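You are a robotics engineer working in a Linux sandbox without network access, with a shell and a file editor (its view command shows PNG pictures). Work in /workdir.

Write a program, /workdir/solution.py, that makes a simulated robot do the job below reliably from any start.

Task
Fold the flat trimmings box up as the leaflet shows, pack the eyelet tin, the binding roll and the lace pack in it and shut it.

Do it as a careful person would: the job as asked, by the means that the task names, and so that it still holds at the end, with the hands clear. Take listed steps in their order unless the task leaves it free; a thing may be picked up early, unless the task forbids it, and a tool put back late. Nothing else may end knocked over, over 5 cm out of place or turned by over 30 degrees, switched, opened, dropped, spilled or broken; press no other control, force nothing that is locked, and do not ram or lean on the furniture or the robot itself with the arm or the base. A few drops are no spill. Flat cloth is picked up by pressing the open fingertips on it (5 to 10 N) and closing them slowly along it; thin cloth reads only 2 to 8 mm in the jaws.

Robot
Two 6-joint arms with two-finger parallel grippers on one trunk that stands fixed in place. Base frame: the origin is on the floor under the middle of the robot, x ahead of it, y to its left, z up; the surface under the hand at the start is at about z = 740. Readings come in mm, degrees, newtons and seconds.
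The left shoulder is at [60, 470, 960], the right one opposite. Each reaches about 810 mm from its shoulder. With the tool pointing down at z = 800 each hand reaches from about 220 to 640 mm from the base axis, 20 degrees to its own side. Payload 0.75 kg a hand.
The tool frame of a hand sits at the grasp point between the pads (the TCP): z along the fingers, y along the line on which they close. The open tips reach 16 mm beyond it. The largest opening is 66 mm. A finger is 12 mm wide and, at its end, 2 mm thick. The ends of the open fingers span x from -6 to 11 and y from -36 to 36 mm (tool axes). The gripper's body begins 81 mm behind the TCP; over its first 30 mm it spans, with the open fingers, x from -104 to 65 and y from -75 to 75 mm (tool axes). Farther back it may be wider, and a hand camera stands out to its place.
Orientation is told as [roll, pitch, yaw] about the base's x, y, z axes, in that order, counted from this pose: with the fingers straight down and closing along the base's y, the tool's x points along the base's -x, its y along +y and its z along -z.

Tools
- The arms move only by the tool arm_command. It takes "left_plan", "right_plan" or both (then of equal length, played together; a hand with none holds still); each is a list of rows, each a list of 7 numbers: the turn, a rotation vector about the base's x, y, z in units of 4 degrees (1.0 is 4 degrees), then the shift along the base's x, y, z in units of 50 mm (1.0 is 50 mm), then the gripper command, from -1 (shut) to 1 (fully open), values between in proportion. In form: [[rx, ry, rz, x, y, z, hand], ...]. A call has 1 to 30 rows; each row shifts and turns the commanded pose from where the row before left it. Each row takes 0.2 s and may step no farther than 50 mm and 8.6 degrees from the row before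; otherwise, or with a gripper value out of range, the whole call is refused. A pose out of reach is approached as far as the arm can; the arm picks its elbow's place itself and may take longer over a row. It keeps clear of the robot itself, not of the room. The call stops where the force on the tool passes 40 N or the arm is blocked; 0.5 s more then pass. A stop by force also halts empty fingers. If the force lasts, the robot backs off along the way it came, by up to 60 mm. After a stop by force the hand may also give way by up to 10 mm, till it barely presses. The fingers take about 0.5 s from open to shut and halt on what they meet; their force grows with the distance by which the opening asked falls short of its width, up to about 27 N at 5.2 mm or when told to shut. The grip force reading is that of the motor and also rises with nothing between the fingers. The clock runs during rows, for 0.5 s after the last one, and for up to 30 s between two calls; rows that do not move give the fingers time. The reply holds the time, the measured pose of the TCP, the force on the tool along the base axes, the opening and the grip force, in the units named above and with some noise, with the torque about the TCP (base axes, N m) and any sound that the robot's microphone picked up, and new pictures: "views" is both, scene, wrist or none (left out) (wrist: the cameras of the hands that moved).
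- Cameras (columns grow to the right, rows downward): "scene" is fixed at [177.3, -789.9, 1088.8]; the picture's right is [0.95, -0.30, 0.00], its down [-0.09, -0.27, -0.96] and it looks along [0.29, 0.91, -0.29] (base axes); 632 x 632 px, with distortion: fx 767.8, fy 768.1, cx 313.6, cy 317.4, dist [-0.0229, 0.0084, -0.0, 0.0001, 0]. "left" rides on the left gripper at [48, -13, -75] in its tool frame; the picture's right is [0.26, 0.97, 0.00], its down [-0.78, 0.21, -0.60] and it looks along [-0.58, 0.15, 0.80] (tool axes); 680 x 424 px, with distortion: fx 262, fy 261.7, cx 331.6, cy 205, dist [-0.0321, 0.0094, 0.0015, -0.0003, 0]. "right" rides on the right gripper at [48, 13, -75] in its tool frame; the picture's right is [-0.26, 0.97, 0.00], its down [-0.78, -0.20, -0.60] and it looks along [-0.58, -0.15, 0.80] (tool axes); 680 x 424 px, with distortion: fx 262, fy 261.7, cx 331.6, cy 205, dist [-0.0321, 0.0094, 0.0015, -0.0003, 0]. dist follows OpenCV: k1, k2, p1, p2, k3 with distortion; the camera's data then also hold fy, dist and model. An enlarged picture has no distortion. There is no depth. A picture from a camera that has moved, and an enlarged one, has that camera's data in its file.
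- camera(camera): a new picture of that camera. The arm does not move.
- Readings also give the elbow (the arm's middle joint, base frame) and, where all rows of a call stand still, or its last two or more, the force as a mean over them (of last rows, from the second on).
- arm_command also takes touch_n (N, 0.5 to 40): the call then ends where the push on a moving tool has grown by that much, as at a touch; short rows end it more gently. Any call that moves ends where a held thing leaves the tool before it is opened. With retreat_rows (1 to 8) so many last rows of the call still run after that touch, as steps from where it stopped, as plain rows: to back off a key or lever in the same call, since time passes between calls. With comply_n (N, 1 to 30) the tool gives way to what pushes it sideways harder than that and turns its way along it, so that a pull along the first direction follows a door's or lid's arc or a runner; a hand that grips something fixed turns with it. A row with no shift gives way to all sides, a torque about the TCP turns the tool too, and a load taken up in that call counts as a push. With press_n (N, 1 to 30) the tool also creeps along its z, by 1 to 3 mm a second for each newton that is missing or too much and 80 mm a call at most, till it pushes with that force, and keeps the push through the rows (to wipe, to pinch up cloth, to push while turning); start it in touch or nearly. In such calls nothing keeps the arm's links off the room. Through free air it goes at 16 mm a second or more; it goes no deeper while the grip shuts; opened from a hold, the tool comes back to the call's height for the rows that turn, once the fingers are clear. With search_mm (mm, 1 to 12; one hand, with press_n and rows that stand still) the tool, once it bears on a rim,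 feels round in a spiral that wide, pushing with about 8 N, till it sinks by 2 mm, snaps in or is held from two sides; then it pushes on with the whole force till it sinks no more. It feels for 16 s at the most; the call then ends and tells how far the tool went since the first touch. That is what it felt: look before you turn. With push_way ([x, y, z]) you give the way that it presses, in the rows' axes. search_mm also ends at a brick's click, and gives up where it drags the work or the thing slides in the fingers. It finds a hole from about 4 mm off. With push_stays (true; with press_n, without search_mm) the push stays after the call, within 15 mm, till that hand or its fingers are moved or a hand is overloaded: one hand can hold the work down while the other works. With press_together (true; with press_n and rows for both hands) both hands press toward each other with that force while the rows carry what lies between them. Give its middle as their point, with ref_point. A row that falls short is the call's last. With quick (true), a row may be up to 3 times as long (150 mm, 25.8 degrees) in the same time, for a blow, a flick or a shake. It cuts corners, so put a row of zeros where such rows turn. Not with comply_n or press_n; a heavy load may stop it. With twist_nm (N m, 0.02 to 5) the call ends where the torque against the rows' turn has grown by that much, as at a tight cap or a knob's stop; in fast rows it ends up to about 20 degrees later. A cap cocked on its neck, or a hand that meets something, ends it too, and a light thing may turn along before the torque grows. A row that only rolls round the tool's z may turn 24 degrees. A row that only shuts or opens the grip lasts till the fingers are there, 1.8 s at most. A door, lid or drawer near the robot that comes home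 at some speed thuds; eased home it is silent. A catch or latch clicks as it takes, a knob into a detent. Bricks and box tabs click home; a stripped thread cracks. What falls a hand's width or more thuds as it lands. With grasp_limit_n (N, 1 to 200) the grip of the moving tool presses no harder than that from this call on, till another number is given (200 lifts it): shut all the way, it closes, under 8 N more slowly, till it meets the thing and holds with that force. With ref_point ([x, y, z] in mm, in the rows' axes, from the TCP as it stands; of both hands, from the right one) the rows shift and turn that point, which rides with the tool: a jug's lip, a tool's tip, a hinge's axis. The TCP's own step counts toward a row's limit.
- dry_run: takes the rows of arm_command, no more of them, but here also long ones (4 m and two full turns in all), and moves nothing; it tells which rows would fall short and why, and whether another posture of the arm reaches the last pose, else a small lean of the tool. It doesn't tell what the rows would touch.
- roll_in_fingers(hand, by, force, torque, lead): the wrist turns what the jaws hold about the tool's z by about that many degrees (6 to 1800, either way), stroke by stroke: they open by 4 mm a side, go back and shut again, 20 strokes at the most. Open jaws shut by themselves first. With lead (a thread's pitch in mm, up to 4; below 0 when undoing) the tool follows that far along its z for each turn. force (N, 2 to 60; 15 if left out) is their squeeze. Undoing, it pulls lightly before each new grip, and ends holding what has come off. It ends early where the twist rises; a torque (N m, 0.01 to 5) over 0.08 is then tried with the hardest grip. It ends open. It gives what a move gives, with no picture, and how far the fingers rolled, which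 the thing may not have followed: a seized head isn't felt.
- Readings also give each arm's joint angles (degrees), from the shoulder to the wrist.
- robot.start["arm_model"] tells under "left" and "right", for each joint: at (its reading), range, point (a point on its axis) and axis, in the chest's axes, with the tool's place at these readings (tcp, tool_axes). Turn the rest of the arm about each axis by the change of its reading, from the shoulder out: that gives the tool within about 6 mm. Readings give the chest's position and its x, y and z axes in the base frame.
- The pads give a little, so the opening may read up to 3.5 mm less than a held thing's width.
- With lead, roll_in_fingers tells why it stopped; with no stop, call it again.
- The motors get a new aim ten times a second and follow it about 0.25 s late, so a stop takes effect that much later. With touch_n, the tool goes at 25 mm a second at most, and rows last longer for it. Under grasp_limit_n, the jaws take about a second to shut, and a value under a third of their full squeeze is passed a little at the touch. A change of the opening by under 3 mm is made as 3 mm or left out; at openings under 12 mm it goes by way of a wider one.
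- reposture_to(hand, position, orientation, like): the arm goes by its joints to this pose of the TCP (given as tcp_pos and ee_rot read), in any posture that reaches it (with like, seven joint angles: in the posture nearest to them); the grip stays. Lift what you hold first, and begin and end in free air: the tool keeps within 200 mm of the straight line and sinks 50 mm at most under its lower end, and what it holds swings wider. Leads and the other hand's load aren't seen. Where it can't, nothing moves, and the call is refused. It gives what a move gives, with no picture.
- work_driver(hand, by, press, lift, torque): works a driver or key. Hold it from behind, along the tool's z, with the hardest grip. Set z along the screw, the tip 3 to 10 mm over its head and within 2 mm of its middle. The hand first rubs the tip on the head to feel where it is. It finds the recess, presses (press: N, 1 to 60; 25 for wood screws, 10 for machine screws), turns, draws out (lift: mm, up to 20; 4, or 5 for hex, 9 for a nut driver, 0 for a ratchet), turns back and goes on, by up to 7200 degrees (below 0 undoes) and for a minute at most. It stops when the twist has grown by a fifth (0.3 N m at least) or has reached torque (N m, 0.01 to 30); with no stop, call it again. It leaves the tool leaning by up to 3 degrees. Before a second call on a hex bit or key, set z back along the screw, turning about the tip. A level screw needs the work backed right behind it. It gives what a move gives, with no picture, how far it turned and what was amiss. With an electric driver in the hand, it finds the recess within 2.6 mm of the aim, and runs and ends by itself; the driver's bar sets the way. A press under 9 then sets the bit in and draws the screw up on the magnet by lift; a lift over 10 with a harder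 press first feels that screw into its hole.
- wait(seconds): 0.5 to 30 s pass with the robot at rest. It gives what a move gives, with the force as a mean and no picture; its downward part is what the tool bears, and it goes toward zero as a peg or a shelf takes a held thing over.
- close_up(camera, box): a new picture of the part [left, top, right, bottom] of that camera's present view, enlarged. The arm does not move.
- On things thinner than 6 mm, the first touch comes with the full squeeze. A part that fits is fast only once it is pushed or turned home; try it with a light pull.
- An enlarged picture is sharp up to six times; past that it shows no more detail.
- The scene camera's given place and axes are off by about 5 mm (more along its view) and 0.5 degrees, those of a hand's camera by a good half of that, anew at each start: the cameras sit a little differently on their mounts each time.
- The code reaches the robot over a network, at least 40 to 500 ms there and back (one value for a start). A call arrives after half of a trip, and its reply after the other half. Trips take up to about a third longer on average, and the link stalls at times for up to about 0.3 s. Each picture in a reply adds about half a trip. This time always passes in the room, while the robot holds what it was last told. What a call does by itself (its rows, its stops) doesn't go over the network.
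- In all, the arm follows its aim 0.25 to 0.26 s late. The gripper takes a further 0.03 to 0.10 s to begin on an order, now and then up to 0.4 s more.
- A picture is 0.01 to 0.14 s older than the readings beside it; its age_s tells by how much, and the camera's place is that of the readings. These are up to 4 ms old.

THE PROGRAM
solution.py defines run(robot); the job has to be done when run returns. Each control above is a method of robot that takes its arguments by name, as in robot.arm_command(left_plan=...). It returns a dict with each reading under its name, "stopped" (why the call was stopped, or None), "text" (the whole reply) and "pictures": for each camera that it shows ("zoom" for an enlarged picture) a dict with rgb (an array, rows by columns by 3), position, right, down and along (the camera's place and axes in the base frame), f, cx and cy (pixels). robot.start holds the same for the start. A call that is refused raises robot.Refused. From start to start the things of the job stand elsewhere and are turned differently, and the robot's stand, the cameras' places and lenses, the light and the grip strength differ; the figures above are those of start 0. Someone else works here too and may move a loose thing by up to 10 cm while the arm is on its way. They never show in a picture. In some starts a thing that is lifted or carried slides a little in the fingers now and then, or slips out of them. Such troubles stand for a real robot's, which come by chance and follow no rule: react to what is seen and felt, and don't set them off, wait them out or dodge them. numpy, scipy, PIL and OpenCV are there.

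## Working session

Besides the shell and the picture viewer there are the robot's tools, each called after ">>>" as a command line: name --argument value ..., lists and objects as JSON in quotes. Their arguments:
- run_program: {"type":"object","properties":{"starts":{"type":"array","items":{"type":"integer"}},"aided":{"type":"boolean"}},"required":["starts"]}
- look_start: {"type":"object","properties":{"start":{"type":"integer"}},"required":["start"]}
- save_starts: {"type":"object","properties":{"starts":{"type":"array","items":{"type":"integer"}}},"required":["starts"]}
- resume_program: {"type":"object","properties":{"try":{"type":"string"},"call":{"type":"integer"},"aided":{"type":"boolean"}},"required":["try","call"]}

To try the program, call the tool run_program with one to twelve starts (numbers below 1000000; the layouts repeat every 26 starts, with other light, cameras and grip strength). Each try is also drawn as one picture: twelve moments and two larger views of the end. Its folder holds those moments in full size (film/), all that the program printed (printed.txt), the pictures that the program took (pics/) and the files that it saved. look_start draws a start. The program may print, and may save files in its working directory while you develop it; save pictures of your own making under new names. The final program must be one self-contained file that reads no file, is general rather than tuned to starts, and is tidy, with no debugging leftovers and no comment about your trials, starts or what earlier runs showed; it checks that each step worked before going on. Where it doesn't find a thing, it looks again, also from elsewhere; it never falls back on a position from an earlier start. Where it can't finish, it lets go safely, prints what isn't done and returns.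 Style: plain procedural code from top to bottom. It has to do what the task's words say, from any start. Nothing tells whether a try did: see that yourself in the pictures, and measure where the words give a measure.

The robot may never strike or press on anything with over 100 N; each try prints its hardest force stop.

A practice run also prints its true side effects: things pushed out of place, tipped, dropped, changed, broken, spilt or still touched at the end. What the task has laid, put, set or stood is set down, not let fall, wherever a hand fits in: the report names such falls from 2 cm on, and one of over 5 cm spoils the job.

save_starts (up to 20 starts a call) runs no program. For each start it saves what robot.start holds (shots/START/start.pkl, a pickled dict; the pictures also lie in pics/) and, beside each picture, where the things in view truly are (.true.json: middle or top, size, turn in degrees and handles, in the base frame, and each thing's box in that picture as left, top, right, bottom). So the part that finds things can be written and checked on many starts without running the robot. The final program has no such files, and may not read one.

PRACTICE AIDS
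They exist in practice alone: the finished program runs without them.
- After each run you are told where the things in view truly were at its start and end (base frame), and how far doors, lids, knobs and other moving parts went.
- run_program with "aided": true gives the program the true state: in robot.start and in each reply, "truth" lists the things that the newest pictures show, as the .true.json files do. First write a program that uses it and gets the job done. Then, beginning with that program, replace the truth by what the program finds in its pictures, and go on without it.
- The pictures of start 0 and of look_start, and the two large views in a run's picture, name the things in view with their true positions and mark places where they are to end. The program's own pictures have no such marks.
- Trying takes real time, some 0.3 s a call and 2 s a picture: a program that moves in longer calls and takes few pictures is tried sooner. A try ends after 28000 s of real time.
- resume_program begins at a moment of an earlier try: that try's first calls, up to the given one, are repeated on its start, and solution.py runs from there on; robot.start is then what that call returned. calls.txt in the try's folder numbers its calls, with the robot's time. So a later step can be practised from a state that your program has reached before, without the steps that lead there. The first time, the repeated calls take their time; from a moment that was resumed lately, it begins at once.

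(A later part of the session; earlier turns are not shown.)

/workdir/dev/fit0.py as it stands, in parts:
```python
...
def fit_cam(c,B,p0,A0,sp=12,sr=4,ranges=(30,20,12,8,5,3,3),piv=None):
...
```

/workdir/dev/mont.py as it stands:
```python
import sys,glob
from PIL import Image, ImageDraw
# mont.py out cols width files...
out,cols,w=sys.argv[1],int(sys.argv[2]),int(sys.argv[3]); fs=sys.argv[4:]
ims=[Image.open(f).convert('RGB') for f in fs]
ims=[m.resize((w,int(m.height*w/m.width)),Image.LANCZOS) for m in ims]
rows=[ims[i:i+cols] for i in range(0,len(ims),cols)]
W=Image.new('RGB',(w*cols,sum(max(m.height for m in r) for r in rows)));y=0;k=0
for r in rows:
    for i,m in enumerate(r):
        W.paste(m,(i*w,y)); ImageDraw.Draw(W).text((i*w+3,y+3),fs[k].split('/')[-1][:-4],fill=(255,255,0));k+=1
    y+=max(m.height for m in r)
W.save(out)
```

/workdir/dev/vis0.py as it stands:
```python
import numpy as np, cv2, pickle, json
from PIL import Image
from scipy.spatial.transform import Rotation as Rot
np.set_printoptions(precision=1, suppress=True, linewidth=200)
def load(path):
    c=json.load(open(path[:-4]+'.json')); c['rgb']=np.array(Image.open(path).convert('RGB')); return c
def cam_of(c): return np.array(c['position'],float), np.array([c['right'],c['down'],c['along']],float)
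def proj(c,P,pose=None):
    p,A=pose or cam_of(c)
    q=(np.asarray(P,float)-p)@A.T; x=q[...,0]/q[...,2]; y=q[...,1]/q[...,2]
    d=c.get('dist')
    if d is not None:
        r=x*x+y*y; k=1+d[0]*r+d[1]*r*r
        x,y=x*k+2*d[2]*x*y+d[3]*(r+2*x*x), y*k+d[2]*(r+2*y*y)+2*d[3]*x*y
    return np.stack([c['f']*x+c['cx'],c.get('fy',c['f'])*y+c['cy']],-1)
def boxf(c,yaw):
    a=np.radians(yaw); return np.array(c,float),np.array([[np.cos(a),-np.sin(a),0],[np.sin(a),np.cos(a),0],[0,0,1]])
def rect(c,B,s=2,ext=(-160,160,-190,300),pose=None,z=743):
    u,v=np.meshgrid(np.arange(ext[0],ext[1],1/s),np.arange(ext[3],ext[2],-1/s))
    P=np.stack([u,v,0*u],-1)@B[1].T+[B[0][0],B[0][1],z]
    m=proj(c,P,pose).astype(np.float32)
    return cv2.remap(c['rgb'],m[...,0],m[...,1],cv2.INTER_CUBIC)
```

```bash
cd /workdir/dev; cat > kin0.py <<'EOF'
import numpy as np
from scipy.spatial.transform import Rotation as Rot
def rm(v): return Rot.from_rotvec(v, degrees=True).as_matrix()
def rv(R): return Rot.from_matrix(R).as_rotvec(degrees=True)
J=[0,1,3,4,5,6]
def fk(m,q,full=False):
    R=np.eye(3);t=np.array([0,0,960.]);ax=[];pt=[]
    for k,j in enumerate(J):
        a=np.array(m['axis'][j]);a=a/np.linalg.norm(a);p=np.array(m['point'][j])
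        ax.append(R@a);pt.append(R@p+t)
        Q=rm(a*(q[k]-m['at'][j])); t=t+R@(p-Q@p); R=R@Q
    T=np.array(m['tool_axes']).T; U,_,V=np.linalg.svd(T)
    out=R@np.array(m['tcp'])+t, R@U@V
    return out+(np.array(ax),np.array(pt)) if full else out
EOF
cat > t2.py <<'EOF'
from vis0 import load,boxf,cam_of,Image,np,cv2,pickle
from fit0 import *
from kin0 import *
B=boxf([474,-16,741],-10)
st=pickle.load(open('../shots/15/start.pkl','rb'))
L=[st]+pickle.load(open('../runs/005_start15/log.pkl','rb'))+pickle.load(open('../runs/006_start15/log.pkl','rb'))
R0=np.diag([-1.,1,-1])
for h in ('left','right'):
    D=[]
    for r in L:
        if h in r['pictures']:
            c=r['pictures'][h]; p,A=cam_of(c); o=fit_cam(c,B,p,A,piv=p+A[2]*80)
            q=np.array(r[h+'_joint angles'])[J]; P=np.array(r[h+'_tcp_pos']); R=Rot.from_euler('xyz',r[h+'_ee_rot'],degrees=True).as_matrix()@R0
            f=fk(st['arm_model'][h],q)
            D.append((q,P,R,p,A,o,np.array(r[h+'_wrist_force']))); 
    print(h,[np.round(R.T@(p-P),1) for q,P,R,p,A,o,F in D[:2]],[np.round(fk(st['arm_model'][h],d[0])[0]-d[1],1) for d in D[:4]])
    for mode in (0,1,2):
      def res(x,raw=False):
        out=[]
        for q,P,R,p,A,o,F in D:
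            f0=fk(st['arm_model'][h],q,True)
            g=np.array([np.cross(f0[0]*.6+f0[3][4]*.4-f0[3][k],[0,0,-1])@f0[2][k] for k in range(6)])/300
            f1=fk(st['arm_model'][h],q+x[:6]+(x[12:18]*g if mode>0 else 0))
            dR=f1[1]@f0[1].T; Pn=P+f1[0]-f0[0]; Rn=dR@R
            pc=Pn+Rn@(R.T@(p-P)+x[6:9]); An=(Rn@rm(x[9:12])@R.T@A.T).T
            if mode>1: pc=pc+x[18:21]
            Q=rm([0,0,x[21]]); pc=Q@(pc-B[0])+B[0]+[x[22],x[23],0]; An=An@Q.T
            e=np.r_[pc+An[2]*80-o['pose'][0]-o['pose'][1][2]*80,rv(An.T@o['pose'][1])]
            C=np.linalg.inv(o['info'])*4+np.diag([.5,.5,.5,.15,.15,.15])**2
            out.append(e if raw else np.linalg.solve(np.linalg.cholesky(C),e))
        return np.array(out) if raw else np.r_[np.ravel(out),x[:6]/4,x[6:9]/2,x[9:12]/.3,x[12:18]/2,x[18:21]/10,x[21:]/.3]
      s=least_squares(res,np.zeros(24)); print(mode,round(s.cost,1),s.x)
      if mode!=1: print(res(s.x,True))
EOF
python3 t2.py
```

```text
left [array([ 47.5, -11.9, -74.7]), array([ 48.4, -11.7, -74.8])] [array([-0.1, -0.5, -0.2]), array([-0.2, -0.2,  0.3]), array([ 0.1,  0.2, -0.1]), array([-0.2, -0.3,  0.5])]
0 15.0 [ 0.8  1.  -1.5 -2.1  1.6 -0.5 -2.8  1.1  1.   0.4  0.1 -0.  -0.  -0.   0.  -0.   0.   0.  -0.   0.   0.  -0.   0.1 -0.1]
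[[-7.6 -4.  -2.7  0.9 -1.5  0.1]
 [ 0.2  0.5 -0.4 -0.3 -0.1 -0.1]
 [ 0.2  0.6 -0.3 -0.2 -0.1 -0. ]
 [-0.4  0.   0.1  0.  -0.1  0.1]
 [-0.3  0.8  0.   0.1  0.2 -0.1]
 [ 0.5  0.4  1.3 -0.   0.1  0.1]
 [ 0.3 -0.8  0.2  0.2  0.1  0.1]
 [-0.2 -1.1 -0.5  0.1 -0.   0.1]
 [-0.6  1.1 -0.7 -0.3 -0.3 -0.1]
 [-1.   1.2 -0.8 -0.3 -0.2 -0. ]
 [ 0.   0.8 -0.4 -0.2 -0.   0. ]]
1 13.3 [ 0.8  1.7 -2.3 -2.1  1.7 -0.6 -2.6  1.1 -0.6  0.4  0.1 -0.  -0.  -0.2  0.6 -0.2 -1.1 -0.  -0.  -0.  -0.  -0.   0.1 -0.1]
2 11.7 [ 0.9  0.9 -1.2 -2.1  1.3 -0.4 -2.7  1.1 -0.4  0.4  0.1 -0.  -0.   0.   0.4  0.1 -1.3 -0.   2.5 -1.3  1.1 -0.   0.  -0. ]
[[-7.1 -5.1 -2.6  1.1 -1.4  0.1]
 [ 0.6  0.2 -0.6 -0.2  0.  -0. ]
 [ 0.6  0.4  0.1 -0.1 -0.  -0. ]
 [-0.3 -0.   0.2  0.  -0.1  0.1]
 [-0.2  0.8  0.3  0.1  0.2 -0.1]
 [ 0.8  0.1  0.9 -0.   0.2 -0. ]
 [ 0.2 -0.8  0.6  0.1  0.2  0. ]
 [-0.1 -0.8 -0.1  0.1  0.   0.1]
 [-0.3  0.9 -0.9 -0.3 -0.2 -0. ]
 [-0.9  1.  -0.7 -0.3 -0.2  0. ]
 [ 0.3  0.5 -0.6 -0.1  0.   0. ]]
right [array([ 48.2,  12.9, -73.9]), array([ 48.1,  12.8, -74.3])] [array([ 0.5, -0.4, -0.2]), array([ 0.4, -0. ,  0.4]), array([0.2, 0.2, 0.4]), array([ 0.2,  0.2, -0.1])]
0 18.4 [-0.2 -0.4  0.8  1.  -1.1  2.8 -1.9 -0.1 -0.  -0.1 -0.2  0.  -0.   0.   0.  -0.   0.   0.  -0.  -0.  -0.  -0.3 -0.2 -0.2]
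[[ 2.1  0.8  0.7 -0.   0.3  0. ]
 [ 0.9 -1.7 -5.5  0.7  0.1 -0.2]
 [-1.1 -0.1 -1.4  0.  -0.3 -0. ]
 [ 0.9 -0.9  0.2  0.1  0.2  0.1]
 [ 0.2  0.2  0.4 -0.   0.1 -0. ]
 [ 2.1 -0.3  0.8  0.   0.5  0.2]
 [ 0.1  1.4  0.3 -0.3  0.1  0. ]
 [-0.7 -0.4  0.  -0.2 -0.1  0. ]
 [ 0.7  1.4  0.7 -0.2  0.5 -0. ]]
1 16.6 [-0.2 -0.7  0.5  0.9 -1.   2.9 -2.  -0.1 -0.1 -0.1 -0.2  0.   0.   0.1  0.4 -0.7 -0.8 -0.   0.   0.   0.  -0.3 -0.2 -0.1]
2 10.2 [-0.6  0.4 -0.9  0.9 -0.5  2.7 -2.3 -0.  -0.5 -0.1 -0.1  0.   0.  -0.1  0.4 -0.5 -0.7 -0.  -6.5  0.  -1.2 -0.1 -0.   0. ]
[[ 1.1  0.1  1.  -0.   0.3  0. ]
 [ 1.3 -1.5 -3.8  0.6  0.1 -0.2]
 [-1.3  0.2 -1.2  0.  -0.4 -0. ]
 [ 0.8 -0.7  0.1  0.1  0.1  0.1]
 [-0.1  0.3 -0.1 -0.  -0.1 -0. ]
 [ 1.1 -0.7  0.5  0.1  0.3  0.1]
 [-0.5  0.9 -0.  -0.2 -0.1  0. ]
 [-0.5 -0.2 -0.3 -0.1 -0.3  0. ]
 [ 0.3  0.7  0.5 -0.2  0.4 -0.1]]
```

```bash
cd /workdir/dev; cat > lib1.py <<'EOF'
import pickle, time
import numpy as np
import cv2
from scipy.spatial.transform import Rotation as Rot
np.set_printoptions(precision=1, suppress=True, linewidth=250)
R0 = np.diag([-1.0, 1.0, -1.0])
RT = np.array([[0, 0, 1.], [0, 1, 0], [-1, 0, 0]])
SIDE = {'left': 1, 'right': -1}
def rv(R): return Rot.from_matrix(R).as_rotvec(degrees=True)
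def rm(v): return Rot.from_rotvec(np.array(v, float), degrees=True).as_matrix()
def rx(a): return rm([a, 0, 0])
def ry(a): return rm([0, a, 0])
def rz(a): return rm([0, 0, a])
def read_pose(r, h):
    return np.array(r[h + '_tcp_pos']), Rot.from_euler('xyz', r[h + '_ee_rot'], degrees=True).as_matrix() @ R0
def read_q(r, h):
    return np.array(r[h + '_joint angles'])[[0, 1, 3, 4, 5, 6]] * ([-1, 1, 1, -1, 1, -1] if h == 'left' else 1)
def fk(h, q):
    A = rz(q[0]); F = A @ ry(q[1] + q[2] - 90); R = F @ rx(q[3]) @ ry(q[4]) @ rx(q[5]) @ RT
    return np.array([60, 470 * SIDE[h], 960]) + A @ ry(q[1]) @ [59.55, 0, 300] + 300 * F[:, 0] + 199.7 * R[:, 2], R
def ik(h, p, R):
    w = p - 199.7 * R[:, 2] - [60, 470 * SIDE[h], 960]
    a = np.degrees(np.arctan2(w[1], w[0])); d = np.linalg.norm(w); L = np.hypot(59.55, 300)
    el = np.degrees(np.arcsin(w[2] / d)); d = min(d, 605)
    al = np.degrees(np.arccos((L * L + d * d - 9e4) / (2 * L * d))); be = np.degrees(np.arccos((9e4 + d * d - L * L) / (600 * d)))
    q2 = 90 - el - al - 11.227; q3 = be - el + 90 - q2
    M = (rz(a) @ ry(be - el)).T @ R @ RT.T
    return np.array([a, q2, q3, np.degrees(np.arctan2(M[1, 0], -M[2, 0])), np.degrees(np.arccos(np.clip(M[0, 0], -1, 1))), np.degrees(np.arctan2(M[0, 1], M[0, 2]))])
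def tool(az, tilt, roll=0):
    return rz(az) @ ry(-tilt) @ rz(roll) @ R0
TIP = np.array([2.5, 0, 16])
class S: pass
LOG = []
def log(*a):
    print(*a, file=open('log.txt', 'a'))
def true_pose(h, r=None):
    p, R = fk(h, ik(h, *read_pose(r or S.r, h)) + S.off[h]); return p + R @ TIP, R
def to_read(h, p, R):
    return fk(h, ik(h, np.array(p, float) - R @ TIP, R) - S.off[h])
def init(robot, state=None):
    S.robot = robot; S.r = robot.start
    if state:
        S.cmd, S.goal, S.bias = pickle.load(open(state, 'rb'))
    else:
        S.cmd = {h: list(read_pose(S.r, h)) + [1.0] for h in SIDE}
        S.goal = {h: list(true_pose(h)) for h in SIDE}; S.bias = {h: np.zeros(3) for h in SIDE}
    S.n = 0
def go(step=25, rest=0, **kw):
    paths = {h: kw.pop(h) for h in SIDE if h in kw}
    m = len(next(iter(paths.values()))); rows = {h: [] for h in paths}
    for i in range(m):
        seg = {}
        for h, path in paths.items():
            p, R, g = path[i]; p0, Ra = S.goal[h]
            seg[h] = (p0, Ra, p0 if p is None else np.array(p, float), Ra if R is None else R, S.cmd[h][2] if g is None else g)
        n = max(1, *[int(np.ceil(max(np.linalg.norm(p - p0) / step, np.linalg.norm(rv(R @ Ra.T)) / 7.5))) for p0, Ra, p, R, g in seg.values()])
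        for h, (p0, Ra, p, R, g) in seg.items():
            for k in range(1, n + 1):
                cp, cR = to_read(h, p0 + (p - p0) * k / n + S.bias[h], rm(rv(R @ Ra.T) * k / n) @ Ra)
                rows[h].append(list(rv(cR @ S.cmd[h][1].T) / 4) + list((cp - S.cmd[h][0]) / 50) + [g]); S.cmd[h] = [cp, cR, g]
            S.goal[h] = [p, R]
    for h in rows: rows[h] += [[0] * 6 + [S.cmd[h][2]]] * rest
    N = len(rows[h]); views = kw.pop('views', 'none')
    for i in range(0, N, 30):
        S.r = S.robot.arm_command(views=views if i + 30 >= N else 'none', **{h + '_plan': [[float(x) for x in q] for q in v[i:i + 30]] for h, v in rows.items()}, **kw)
        S.n += 1
        LOG.append(dict(S.r, cmd={h: list(v) for h, v in S.cmd.items()}, pictures={}))
        if S.r['stopped']: log('STOP', S.r['stopped']); break
    pickle.dump((S.cmd, S.goal, S.bias), open('state%d.pkl' % S.n, 'wb'))
    return S.r
def settle(h, n=2, axes=(1, 1, 1)):
    for i in range(n):
        e = (S.goal[h][0] - true_pose(h)[0]) * axes
        if np.linalg.norm(e) < 1: break
        S.bias[h] = S.bias[h] + e; go(**{h: [(None, None, None)]})
def W(u, v, z): return S.B[1] @ [u, v, 0] + [S.B[0][0], S.B[0][1], 740 + z]
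def Lc(p): return S.B[1].T @ (p - [S.B[0][0], S.B[0][1], 740])
def show(h, tag=''):
    p, R = true_pose(h)
    T = {t['name'][19:]: t for t in S.r.get('truth', [])}
    ang = {k: t['now'] for k, t in T.items() if 'now' in t and abs(t['now']) > 0.4}
    box = [t['centre'] + [t['yaw'], t['tilt']] for t in S.r.get('truth', []) if t['name'] == 'flat trimmings box']
    snd = [l for l in S.r['text'].split('\n') if 'sound' in l or 'click' in l]
    log(S.n, tag, h[0], 'tip', Lc(p), 'aim', Lc(S.goal[h][0] + S.bias[h]), 'F', S.B[1].T @ S.r[h + '_wrist_force'], ang, box, *snd)
def dump(name='log.pkl'):
    pickle.dump(LOG, open(name, 'wb'))
S.off = {'left': np.array([-0.8, 1.0, -1.5, 2.1, 1.6, 0.5]), 'right': np.array([-0.2, -0.4, 0.8, 1.0, -1.1, 2.8])}
S.B = (np.array([474., -16]), rz(-10))
EOF
python3 - <<'EOF'
from lib1 import *
for i in (0,3,15):
  st=pickle.load(open(f'../shots/{i}/start.pkl','rb'))
  for h in SIDE:
    q=read_q(st,h);p,R=read_pose(st,h); print(q,ik(h,p,R)-q,fk(h,q)[0]-p)
EOF
cat > e3.py <<'EOF'
def zoom_at(robot, cam, c, p, half):
    q=np.array([c['right'],c['down'],c['along']])@(p-c['position']); x=c['cx']+c['f']*q[0]/q[2]; y=c['cy']+c['f']*q[1]/q[2]
    return robot.close_up(camera=cam,box=[int(x-half),int(y-half),int(x+half),int(y+half)])
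def run(robot):
    init(robot); c=robot.start['pictures']['scene']
    for roll in (0,90):
        for g in (1,-1):
            go(left=[([380,270,1020],tool(0,0,roll-6),g)],rest=4)
            zoom_at(robot,'scene',c,S.goal['left'][0]+[0,0,45],70); S.n+=1
            LOG.append(dict(S.r))
    # hold with the left, lift the near side with the right
    go(left=[(W(0,40,120),tool(-50,25),-1)],right=[(W(-150,-10,120),tool(30,25,90-40),-1)])
    go(left=[(W(0,40,15),None,-1)],right=[(W(-150,-10,15),None,-1)]); settle('left'); settle('right'); show('left'); show('right')
    for z in (6,2,-2,-6,-10):
        go(left=[(W(0,40,z),None,-1)]); show('left')
    for z in (6,2,-2,-5):
        go(right=[(W(-150,-10,z),None,-1)]); show('right')
    for u in (-142,-138,-134,-130):
        go(right=[(W(u,-10,-4),None,-1)],views='scene'); show('right')
    for a in (0,10,20,30,45,60,75,90):
        go(right=[(W(-91.5-38*np.cos(np.radians(a)),-10,1.5+38*np.sin(np.radians(a))),None,-1)],views='both',step=5); show('right',a)
    go(right=[(W(-150,-10,45),None,-1)],views='both',step=10); show('right')
    dump()
EOF
cat lib1.py e3.py > ../solution.py
```

```text
[-27.6   4.  102.5  -0.1  74.4 -27.4] [ 0.1 -0.1  0.1 -0.  -0.  -0. ] [-0.  -0.4 -0.2]
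[54.8 30.2 56.1  0.  94.7 54.5] [ 0.1  0.   0.   0.  -0.   0. ] [ 0.4 -0.3  0.1]
[-51.3  13.   80.3  -0.   87.7 -51.1] [ 0.  -0.  -0.   0.  -0.1 -0.1] [-0.5  0.  -0.2]
[51.3 13.1 82.5  0.  85.3 51. ] [ 0.  -0.1  0.1 -0.1 -0.1  0. ] [0.2 0.1 0. ]
[-27.5  13.2  85.1  -0.   82.6 -27.3] [ 0.  -0.1  0.1  0.  -0.1  0. ] [-0.2 -0.4 -0.1]
[54.  26.7 58.6  0.1 95.6 53.7] [ 0.  -0.   0.   0.  -0.1  0.1] [ 0.3 -0.4 -0.1]
```

>>> run_program --starts '[15]' --aided true

```text
start 15: the program ran to its end; ended at 48 s after 36 calls; force stops 1, the hardest at 40 N; side effects: trim box is still touched; picture: runs/007_start15/film.png
truly, at the start (base frame, mm): flat trimmings box middle [474.0, -16.0, 741.0], turned -10.0 degrees; eyelet tin middle [379.0, 342.0, 748.0], turned -113.0 degrees; flat trimmings box inside top [475.0, -15.0, 743.0], turned -10.0 degrees; binding roll middle [629.0, 287.0, 748.0], turned 77.0 degrees; lace pack middle [426.0, -299.0, 748.0], turned 54.0 degrees; flat trimmings box lid flap middle [517.0, 238.0, 741.0], turned to 0.0 degrees (shut 90.0, open 0.0); flat trimmings box left lid wing middle [402.0, 177.0, 741.0], turned to 0.0 degrees (shut 90.0, open 0.0); flat trimmings box left front ear middle [348.0, -89.0, 741.0], turned to -0.0 degrees (shut 90.0, open 0.0); flat trimmings box lid middle [504.0, 158.0, 741.0], turned to 0.0 degrees (shut 90.0, open 0.0); flat trimmings box left side middle [363.0, 2.0, 741.0], turned to 0.0 degrees (shut 90.0, open 0.0); flat trimmings box front wall middle [459.0, -106.0, 741.0], turned to -0.0 degrees (shut 90.0, open 0.0); flat trimmings box wall top middle [455.0, -130.0, 741.0], turned to -0.0 degrees (shut 90.0, open 0.0); flat trimmings box inner wall middle [451.0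, -154.0, 741.0], turned to 0.0 degrees (shut 90.0, open 0.0); flat trimmings box left back ear middle [378.0, 91.0, 741.0], turned to 0.0 degrees (shut 90.0, open 0.0); flat trimmings box back wall middle [489.0, 73.0, 741.0], turned to -0.0 degrees (shut 90.0, open 0.0); flat trimmings box right lid wing middle [606.0, 143.0, 741.0], turned to 0.0 degrees (shut 90.0, open 0.0)
truly, at the end (base frame, mm): flat trimmings box middle [480.0, -22.0, 741.0], turned -9.0 degrees; eyelet tin middle [379.0, 342.0, 748.0], turned -113.0 degrees; flat trimmings box inside top [481.0, -21.0, 743.0], turned -9.0 degrees; binding roll middle [629.0, 287.0, 748.0], turned 77.0 degrees; lace pack middle [426.0, -299.0, 748.0], turned 54.0 degrees; flat trimmings box back wall middle [495.0, 67.0, 742.0], turned to 0.1 degrees (shut 90.0, open 0.0); flat trimmings box left side middle [369.0, -4.0, 742.0], turned to 0.0 degrees (shut 90.0, open 0.0); flat trimmings box left back ear middle [384.0, 85.0, 742.0], turned to 0.0 degrees (shut 90.0, open 0.0); flat trimmings box left front ear middle [353.0, -95.0, 742.0], turned to -0.0 degrees (shut 90.0, open 0.0); flat trimmings box right back ear middle [606.0, 48.0, 742.0], turned to 0.0 degrees (shut 90.0, open 0.0); flat trimmings box right side middle [592.0, -41.0, 742.0], turned to 0.0 degrees (shut 90.0, open 0.0); flat trimmings box lid middle [509.0, 152.0, 742.0], turned to -0.1 degrees (shut 90.0, open 0.0); flat trimmings box front wall middle [465.0, -112.0, 742.0], turned to 0.0 degrees (shut 90.0, open 0.0); flat trimmings box wall top middle [461.0, -136.0, 742.0], turned to -0.0 degrees (shut 90.0, open 0.0); flat trimmings box left lid wing middle [408.0, 171.0, 742.0], turned to 0.0 degrees (shut 90.0, open 0.0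); flat trimmings box right lid wing middle [611.0, 137.0, 742.0], turned to 0.0 degrees (shut 90.0, open 0.0)
truly, parts that move: flat trimmings box lid flap turns from 90 (shut) to 0 (open) degrees: 0 at the start, 0 to 0 on the way, 0 at the end; flat trimmings box left lid wing turns from 90 (shut) to 0 (open) degrees: 0 at the start, 0 to 0 on the way, 0 at the end; flat trimmings box left front ear turns from 90 (shut) to 0 (open) degrees: -0 at the start, -0 to -0 on the way, -0 at the end; flat trimmings box lid turns from 90 (shut) to 0 (open) degrees: 0 at the start, -0.1 to 0 on the way, -0.1 at the end; flat trimmings box left side turns from 90 (shut) to 0 (open) degrees: 0 at the start, 0 to 0 on the way, 0 at the end; flat trimmings box front wall turns from 90 (shut) to 0 (open) degrees: -0 at the start, -0 to -0 on the way, 0 at the end; flat trimmings box wall top turns from 90 (shut) to 0 (open) degrees: -0 at the start, -0 to -0 on the way, -0 at the end; flat trimmings box inner wall turns from 90 (shut) to 0 (open) degrees: 0 at the start, 0 to 0 on the way, 0 at the end
```

```bash
cd /workdir; d=$(ls -d runs/* | tail -1); cat $d/log.txt; python3 dev/mont.py tmp/a.png 2 632 $d/pics/*zoom.png
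```

```text
14  l tip [ 0.5 40.1 14.5] aim [ 5.  38.1 17.4] F [-9.   6.6  2.9] {} [[474.0, -16.0, 741.0, -10.0, 0]]
14  r tip [-150.9  -12.2   12.3] aim [-148.8   -5.6   11. ] F [-3.4 -9.7  3.4] {} [[474.0, -16.0, 741.0, -10.0, 0]]
15  l tip [-0.6 40.9  6.4] aim [ 5.  38.1  8.4] F [-10.5   7.2   4.6] {} [[474.0, -16.0, 741.0, -10.0, 0]]
16  l tip [ 0.7 40.1  4.9] aim [ 5.  38.1  4.4] F [-11.8   7.    5.9] {} [[475.0, -17.0, 741.0, -10.0, 0]]
17  l tip [ 2.8 38.5  4.8] aim [ 5.  38.1  0.4] F [-11.3   7.3  11.2] {} [[477.0, -19.0, 741.0, -10.0, 0]]
18  l tip [ 4.5 37.3  4.7] aim [ 5.  38.1 -3.6] F [-10.7   8.6  12. ] {} [[478.0, -20.0, 741.0, -9.0, 0]]
19  l tip [ 5.7 36.3  4.5] aim [ 5.  38.1 -7.6] F [-9.9  6.8 14.3] {} [[479.0, -21.0, 741.0, -9.0, 0]]
20  r tip [-151.1  -12.6    3.7] aim [-148.8   -5.6    2. ] F [-2.3 -8.8  5.8] {} [[479.0, -22.0, 741.0, -9.0, 0]]
21  r tip [-151.1  -11.7    1.4] aim [-148.8   -5.6   -2. ] F [-2.2 -8.7  6.4] {} [[480.0, -22.0, 741.0, -9.0, 0]]
22  r tip [-150.9  -11.5    1.3] aim [-148.8   -5.6   -6. ] F [ -4.6 -15.2  14. ] {} [[480.0, -22.0, 741.0, -9.0, 0]]
23  r tip [-150.9  -11.4    1.2] aim [-148.8   -5.6   -9. ] F [ -5.8 -18.1  17.9] {} [[480.0, -22.0, 741.0, -9.0, 0]]
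24  r tip [-150.8  -11.2    1.2] aim [-140.8   -5.6   -8. ] F [-11.3 -28.8  23. ] {} [[480.0, -22.0, 741.0, -9.0, 0]]
25  r tip [-150.3  -10.4    1.2] aim [-136.8   -5.6   -8. ] F [-11.8 -27.1  23.5] {} [[480.0, -22.0, 741.0, -9.0, 0]]
STOP stopped in row 1 (right hand): the force on the tool passed its limit at 40 N (the readings are from after the stop); the commanded pose is now the measured one
26  r tip [-149.    -8.5    3. ] aim [-132.8   -5.6   -8. ] F [-0.6 -0.8 -0.3] {} [[480.0, -22.0, 741.0, -9.0, 0]]
27  r tip [-147.2   -9.5    3. ] aim [-128.8   -5.6   -8. ] F [-2.3 -9.1  1.8] {} [[480.0, -22.0, 741.0, -9.0, 0]]
28 0 r tip [-147.3  -11.1    2.3] aim [-128.3   -5.6   -2.5] F [-0.8 -3.6 -1.8] {} [[480.0, -22.0, 741.0, -9.0, 0]]
29 10 r tip [-146.9  -13.2    1.9] aim [-127.7   -5.6    4.1] F [ 1.2  6.7 -7.8] {} [[480.0, -22.0, 741.0, -9.0, 0]]
30 20 r tip [-147.2  -14.3    7.7] aim [-126.    -5.6   10.5] F [-0.3  1.4 -8.8] {} [[480.0, -22.0, 741.0, -9.0, 0]]
31 30 r tip [-143.6  -14.5   13. ] aim [-123.2   -5.6   16.5] F [ 0.8  1.5 -7.9] {} [[480.0, -22.0, 741.0, -9.0, 0]]
32 45 r tip [-137.4  -14.    22. ] aim [-117.2   -5.6   24.4] F [ 0.4  1.6 -7.8] {} [[480.0, -22.0, 741.0, -9.0, 0]]
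33 60 r tip [-129.4  -15.3   26.8] aim [-109.3   -5.6   30.4] F [ 0.3  1.6 -7.2] {} [[480.0, -22.0, 741.0, -9.0, 0]]
34 75 r tip [-120.1  -15.1   31.1] aim [-100.1   -5.6   34.2] F [ 0.  -0.2 -7.7] {} [[480.0, -22.0, 741.0, -9.0, 0]]
35 90 r tip [-109.   -11.3   38. ] aim [-90.3  -5.6  35.5] F [-1.4 -4.2 -2.3] {} [[480.0, -22.0, 741.0, -9.0, 0]]
36  r tip [-165.4  -10.4   39.7] aim [-148.8   -5.6   41. ] F [ 3.1 13.4 -6.7] {} [[480.0, -22.0, 741.0, -9.0, 0]]
```

View /workdir/tmp/a.png

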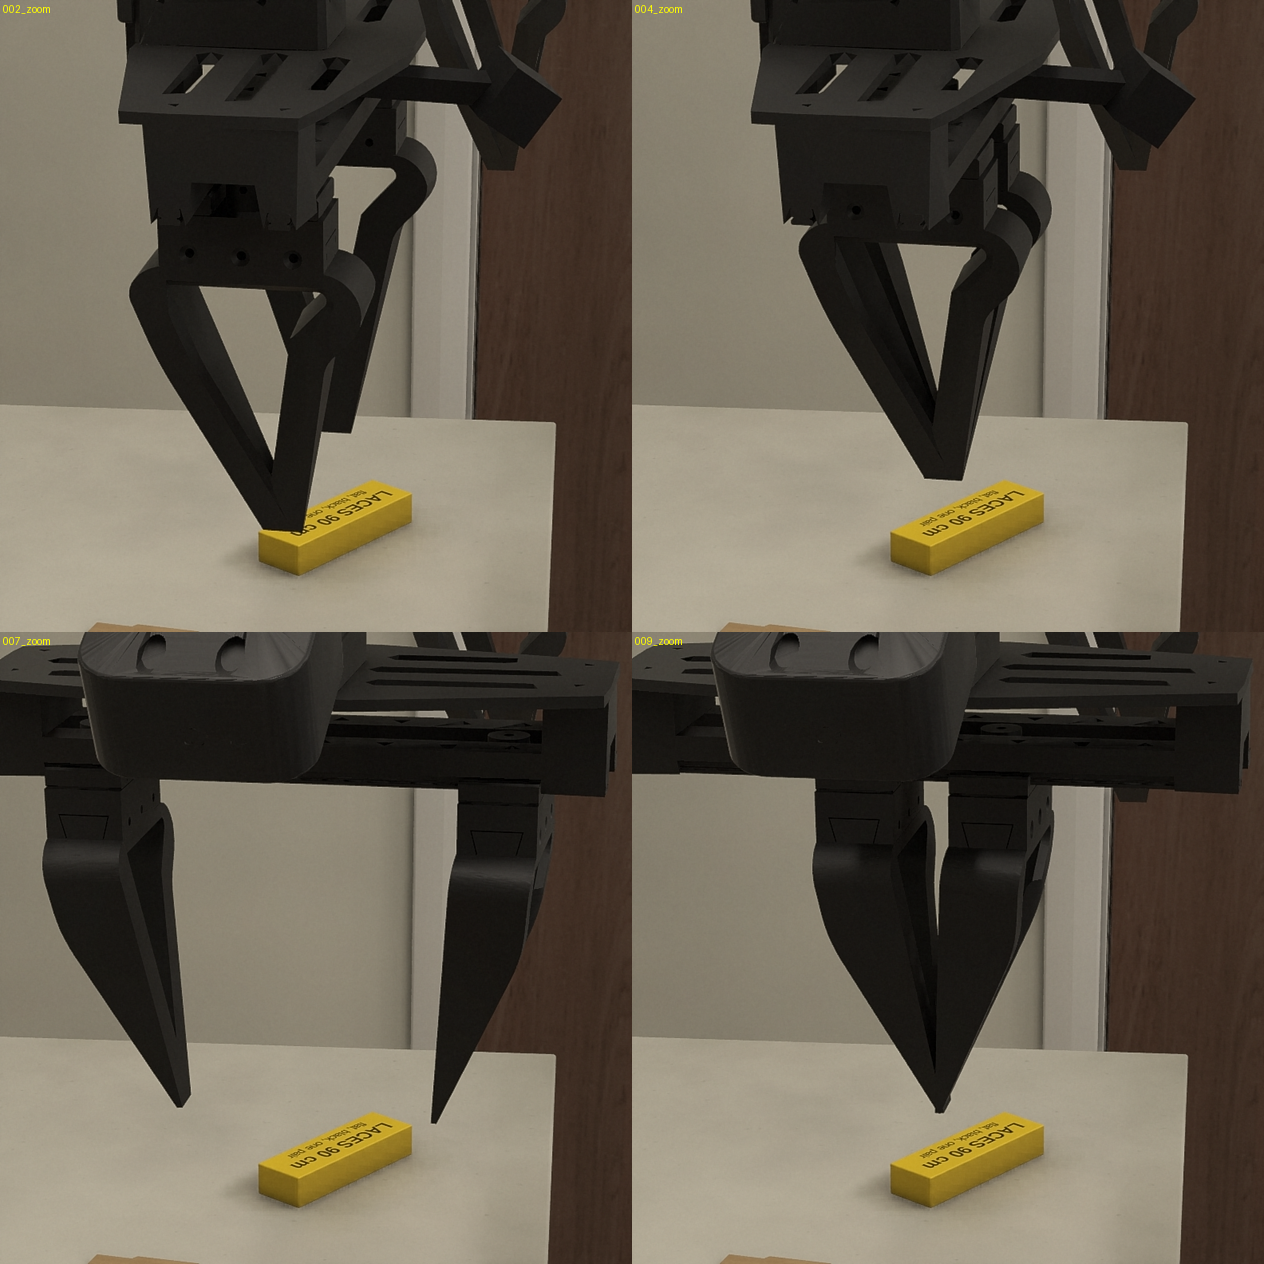

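```bash
cd /workdir/dev; cat > e4.py <<'EOF'
def goq(qs, rest=0, **kw):
    rows={h:[] for h in qs}
    for h,Q in qs.items():
        for q in Q:
            cp,cR=fk(h,q); rows[h].append([float(x) for x in list(rv(cR @ S.cmd[h][1].T) / 4) + list((cp - S.cmd[h][0]) / 50)] + [-1]); S.cmd[h]=[cp,cR,-1]
        rows[h]+=[[0]*6+[-1]]*rest
    S.r=S.robot.arm_command(views='none',**{h+'_plan':v for h,v in rows.items()},**kw)
    LOG.append(dict(S.r,qc={h:Q[-1] for h,Q in qs.items()},pictures={},truth=None))
def run(robot):
    init(robot); rng=np.random.default_rng(0)
    for p,R in [([400,130,830],(-50,0,0)),([450,150,830],(-40,30,90)),([350,250,850],(-40,20,170)),([520,150,830],(-35,40,-60))]:
        P={'left':(np.array(p,float),tool(*R)),'right':(np.array(p,float)*[1,-1,1],tool(-R[0],R[1],-R[2]))}
        go(**{h:[(*P[h],-1)] for h in P})
        q0={h:ik(h,*S.cmd[h][:2]) for h in P}; d=np.zeros(6)
        for i in range(14):
            dn=rng.uniform(-1,1,6)*[2.5,2,2.5,6,6,4] if i%2==0 else d+rng.uniform(-1,1,6)*[.5,.3,.4,1.5,1.5,1.5]
            n=5 if i%2==0 else 1
            goq({h:[q0[h]+d+(dn-d)*k/n for k in range(1,n+1)] for h in P}); d=dn
            goq({h:[q0[h]+d] for h in P},rest=3)
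        goq({h:[q0[h]+d*k/4 for k in (3,2,1,0)] for h in P})
    dump()
EOF
cat lib1.py e4.py > ../solution.py
```

```text
(no output)
```

>>> run_program --starts '[15]'

```text
start 15: the program ran to its end; ended at 180 s after 120 calls; force stops 0; side effects: none; picture: runs/008_start15/film.png
truly, at the start (base frame, mm): flat trimmings box middle [474.0, -16.0, 741.0], turned -10.0 degrees; eyelet tin middle [379.0, 342.0, 748.0], turned -113.0 degrees; flat trimmings box inside top [475.0, -15.0, 743.0], turned -10.0 degrees; binding roll middle [629.0, 287.0, 748.0], turned 77.0 degrees; lace pack middle [426.0, -299.0, 748.0], turned 54.0 degrees; flat trimmings box lid flap middle [517.0, 238.0, 741.0], turned to 0.0 degrees (shut 90.0, open 0.0); flat trimmings box left lid wing middle [402.0, 177.0, 741.0], turned to 0.0 degrees (shut 90.0, open 0.0); flat trimmings box left front ear middle [348.0, -89.0, 741.0], turned to -0.0 degrees (shut 90.0, open 0.0); flat trimmings box lid middle [504.0, 158.0, 741.0], turned to 0.0 degrees (shut 90.0, open 0.0); flat trimmings box left side middle [363.0, 2.0, 741.0], turned to 0.0 degrees (shut 90.0, open 0.0); flat trimmings box front wall middle [459.0, -106.0, 741.0], turned to -0.0 degrees (shut 90.0, open 0.0); flat trimmings box wall top middle [455.0, -130.0, 741.0], turned to -0.0 degrees (shut 90.0, open 0.0); flat trimmings box inner wall middle [451.0, -154.0, 741.0], turned to 0.0 degrees (shut 90.0, open 0.0); flat trimmings box left back ear middle [378.0, 91.0, 741.0], turned to 0.0 degrees (shut 90.0, open 0.0); flat trimmings box back wall middle [489.0, 73.0, 741.0], turned to -0.0 degrees (shut 90.0, open 0.0); flat trimmings box right lid wing middle [606.0, 143.0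, 741.0], turned to 0.0 degrees (shut 90.0, open 0.0)
truly, at the end (base frame, mm): flat trimmings box middle [474.0, -16.0, 741.0], turned -10.0 degrees; eyelet tin middle [379.0, 342.0, 748.0], turned -113.0 degrees; flat trimmings box inside top [475.0, -15.0, 743.0], turned -10.0 degrees; binding roll middle [629.0, 287.0, 748.0], turned 77.0 degrees; lace pack middle [426.0, -299.0, 748.0], turned 54.0 degrees; flat trimmings box left lid wing middle [402.0, 177.0, 741.0], turned to 0.0 degrees (shut 90.0, open 0.0); flat trimmings box inner wall middle [451.0, -154.0, 741.0], turned to 0.0 degrees (shut 90.0, open 0.0); flat trimmings box left back ear middle [378.0, 91.0, 741.0], turned to 0.0 degrees (shut 90.0, open 0.0); flat trimmings box wall top middle [455.0, -130.0, 741.0], turned to -0.0 degrees (shut 90.0, open 0.0); flat trimmings box lid middle [504.0, 158.0, 741.0], turned to 0.0 degrees (shut 90.0, open 0.0); flat trimmings box lid flap middle [517.0, 238.0, 741.0], turned to 0.0 degrees (shut 90.0, open 0.0); flat trimmings box front wall middle [459.0, -106.0, 741.0], turned to -0.0 degrees (shut 90.0, open 0.0); flat trimmings box left front ear middle [348.0, -89.0, 741.0], turned to -0.0 degrees (shut 90.0, open 0.0); flat trimmings box back wall middle [489.0, 73.0, 741.0], turned to -0.0 degrees (shut 90.0, open 0.0); flat trimmings box right front ear middle [570.0, -127.0, 741.0], turned to -0.0 degrees (shut 90.0, open 0.0); flat trimmings box left side middle [363.0, 2.0, 741.0], turned to 0.0 degrees (shut 90.0, open 0.0)
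truly, parts that move: flat trimmings box lid flap turns from 90 (shut) to 0 (open) degrees: 0 at the start, 0 to 0 on the way, 0 at the end; flat trimmings box left lid wing turns from 90 (shut) to 0 (open) degrees: 0 at the start, 0 to 0 on the way, 0 at the end; flat trimmings box left front ear turns from 90 (shut) to 0 (open) degrees: -0 at the start, -0 to -0 on the way, -0 at the end; flat trimmings box lid turns from 90 (shut) to 0 (open) degrees: 0 at the start, 0 to 0 on the way, 0 at the end; flat trimmings box left side turns from 90 (shut) to 0 (open) degrees: 0 at the start, 0 to 0 on the way, 0 at the end; flat trimmings box front wall turns from 90 (shut) to 0 (open) degrees: -0 at the start, -0 to -0 on the way, -0 at the end; flat trimmings box wall top turns from 90 (shut) to 0 (open) degrees: -0 at the start, -0 to -0 on the way, -0 at the end; flat trimmings box inner wall turns from 90 (shut) to 0 (open) degrees: 0 at the start, 0 to 0 on the way, 0 at the end
```

```bash
cd /workdir/dev; cat > t3.py <<'EOF'
from lib1 import *
import glob
from PIL import Image
d=sorted(glob.glob('../runs/*'))[-1]
L=[r for r in pickle.load(open(d+'/log.pkl','rb')) if 'qc' in r]
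def jac(h,q):
    p,R=fk(h,q); return np.array([np.r_[(fk(h,q+e*.01)[0]-p)/1000,np.radians(rv(fk(h,q+e*.01)[1]@R.T))]/np.radians(.01) for e in np.eye(6)]).T
np.set_printoptions(precision=2)
for h in SIDE:
    E=[];T=[];Q=[]
    for r in L:
        q=ik(h,*read_pose(r,h)); E.append(r['qc'][h]-q); Q.append(q); T.append(-jac(h,q).T@np.r_[r.get(h+'_mean force',r[h+'_wrist_force']),r[h+'_torque']])
    E=np.array(E);T=np.array(T);Q=np.array(Q)
    for j in range(6):
        A=np.c_[np.radians(E[:,j]),np.ones(len(E))]; k=np.linalg.lstsq(A,T[:,j])[0]; print(h,j,k,np.std(A@k-T[:,j]).round(3),'err pct',np.percentile(E[:,j],[2,20,50,80,98]))
    if h=='left':
        for i in list(range(0,12))+list(range(58,70)): print(i,Q[i]-Q[i-1],E[i],T[i])
EOF
python3 t3.py
```

```text
left 0 [0.48 0.02] 0.24 err pct [-0.47 -0.2   0.46  0.66  1.84]
left 1 [ 1.28 -0.72] 1.386 err pct [-0.96 -0.54  0.37 22.53 23.57]
left 2 [-1.01 -0.34] 1.652 err pct [-23.21 -22.44  -0.6    0.83   1.32]
left 3 [-0.1 -0. ] 0.098 err pct [-5.56 -3.87 -0.61 10.65 14.82]
left 4 [-0.48 -0.03] 0.788 err pct [-16.77 -14.2   -1.77  -0.07   0.48]
left 5 [-0.01  0.01] 0.063 err pct [ -0.69  -0.24   3.69 231.09 236.36]
0 [ -8.14  27.05 -43.01   5.53  42.95 183.43] [-0.   -0.35 -0.85  0.36  0.35  0.04] [ 0.37 -1.74 -2.12 -0.11 -0.63 -0.04]
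1 [ 0.04 -0.05  0.01 -0.12 -0.04  0.09] [-0.04 -0.3  -0.86  0.48  0.39 -0.05] [ 0.22 -1.91 -2.2  -0.18 -0.61 -0.  ]
2 [ 0.22  0.02 -0.21  1.06  1.41 -1.1 ] [-0.15 -0.18 -0.61  0.72 -0.07 -0.44] [ 0.45 -1.5  -2.28  0.07 -0.84  0.  ]
3 [ 0.   -0.04 -0.01 -0.01 -0.05  0.01] [-0.15 -0.14 -0.6   0.73 -0.02 -0.45] [ 0.14 -1.64 -2.25 -0.1  -0.75 -0.03]
4 [ 0.95 -0.31  3.33  0.63 -0.6  -1.25] [-0.11 -0.91 -0.53  0.71  0.23 -0.68] [ 0.4  -0.57  3.88  0.44  2.84  0.02]
5 [ 0.02 -0.07  0.07  0.   -0.01  0.02] [-0.13 -0.85 -0.6   0.71  0.24 -0.7 ] [-0.15 -0.23  3.85  0.22  2.71  0.05]
6 [-0.04 -0.03 -0.22 -0.75  0.47 -0.08] [-0.29 -0.86 -0.76  0.33  0.28 -0.17] [-0.01 -2.23 -1.31 -0.19  0.21 -0.05]
7 [ 0.02  0.05 -0.21 -0.1   0.17  0.04] [-0.31 -0.91 -0.55  0.43  0.11 -0.21] [-0.07 -2.09 -1.32 -0.24  0.18 -0.  ]
8 [-0.93 -0.07  1.25 10.18 -2.21  0.45] [-0.39  0.6  -0.09  1.04 -0.32 -0.24] [-0.1   1.72  1.41  0.04  0.07  0.03]
9 [-0.03  0.03  0.13  0.13 -0.07  0.01] [-0.36  0.58 -0.22  0.91 -0.25 -0.25] [-0.26  1.46  1.49 -0.03  0.27  0.09]
10 [ 0.03  0.02  0.1   0.75 -0.5  -0.21] [-0.21  0.49 -0.61  0.83  0.32 -0.61] [-0.16  1.54  1.95 -0.03  0.55  0.02]
11 [0.   0.01 0.01 0.01 0.08 0.  ] [-0.21  0.48 -0.62  0.82  0.24 -0.61] [ 0.02 -0.11 -1.63  0.07 -0.96 -0.01]
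58 [  3.8  -19.49  20.94   3.49   8.11 -77.32] [ 0.9  -0.55  0.82 -2.21 -3.28  2.61] [-0.09 -1.55 -1.72  0.07 -0.78  0.05]
59 [ 0.04 -0.02 -0.07 -0.08 -0.01  0.1 ] [ 0.86 -0.52  0.89 -2.12 -3.27  2.51] [ 0.02 -1.87 -1.58  0.04 -0.55  0.  ]
60 [ 0.52 -0.04  0.06  0.64  0.66  1.04] [ 0.72 -0.29  0.96 -1.39 -2.65  2.21] [ 0.07 -1.2  -0.46  0.15  0.27  0.1 ]
61 [ 0.06 -0.   -0.05 -0.01  0.15  0.08] [ 0.66 -0.29  1.01 -1.38 -2.8   2.14] [ 0.14 -0.99  0.41  0.12  0.62  0.07]
62 [-0.42 -0.57 -1.04 -4.83  3.43 -0.97] [ 0.6  -0.96  0.9  -1.82 -2.73  2.24] [-0.05 -2.67 -1.82 -0.06 -0.04 -0.02]
63 [ 0.02  0.   -0.11 -0.14  0.12  0.04] [ 0.58 -0.96  1.01 -1.68 -2.85  2.19] [ 0.09 -2.27 -1.54 -0.02  0.01 -0.02]
64 [-0.02 -0.05 -0.01  0.03 -0.48  0.5 ] [ 0.49 -0.67  1.07 -1.48 -3.29  1.77] [ 0.41 -1.53 -0.04  0.08  0.16 -0.03]
65 [ 0.03 -0.04 -0.02 -0.06 -0.04  0.07] [ 0.46 -0.62  1.09 -1.42 -3.25  1.7 ] [ 0.24 -1.37 -0.2  -0.01  0.04 -0.05]
66 [-1.68 -0.94  3.8   0.96 -7.55  1.65] [ 0.57 -0.56  1.44 -3.8  -3.29  4.82] [-0.36 -0.76  2.42  0.06  1.2   0.12]
67 [-0.02 -0.07  0.11  0.11 -0.16 -0.04] [ 0.59 -0.49  1.33 -3.92 -3.13  4.86] [-0.27 -0.59  2.37  0.07  1.14  0.11]
68 [ 0.47 -0.08  0.05 -1.5   0.26  0.26] [ 0.6  -0.35  1.14 -3.35 -2.88  3.68] [ 0.3  -1.11 -0.1   0.11  0.33  0.03]
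69 [-0.    0.01 -0.04  0.01  0.03 -0.01] [ 0.6  -0.36  1.17 -3.36 -2.91  3.7 ] [-0.18 -1.18 -0.14  0.05  0.28  0.08]
right 0 [ 0.94 -0.02] 0.259 err pct [-1.28 -0.74  0.16  4.8   6.76]
right 1 [ 0.32 -0.72] 1.311 err pct [-0.84 -0.1   0.58 22.35 23.75]
right 2 [ 0.11 -0.22] 1.571 err pct [-22.96 -22.11  -0.68   0.3    0.88]
right 3 [-0.07 -0.  ] 0.107 err pct [-23.78 -16.86   0.14   2.93   4.12]
right 4 [0.28 0.07] 0.876 err pct [-15.59 -13.71  -1.5   -0.04   0.47]
right 5 [-0. -0.] 0.064 err pct [-240.71 -232.96   -3.14    0.65    1.11]
```

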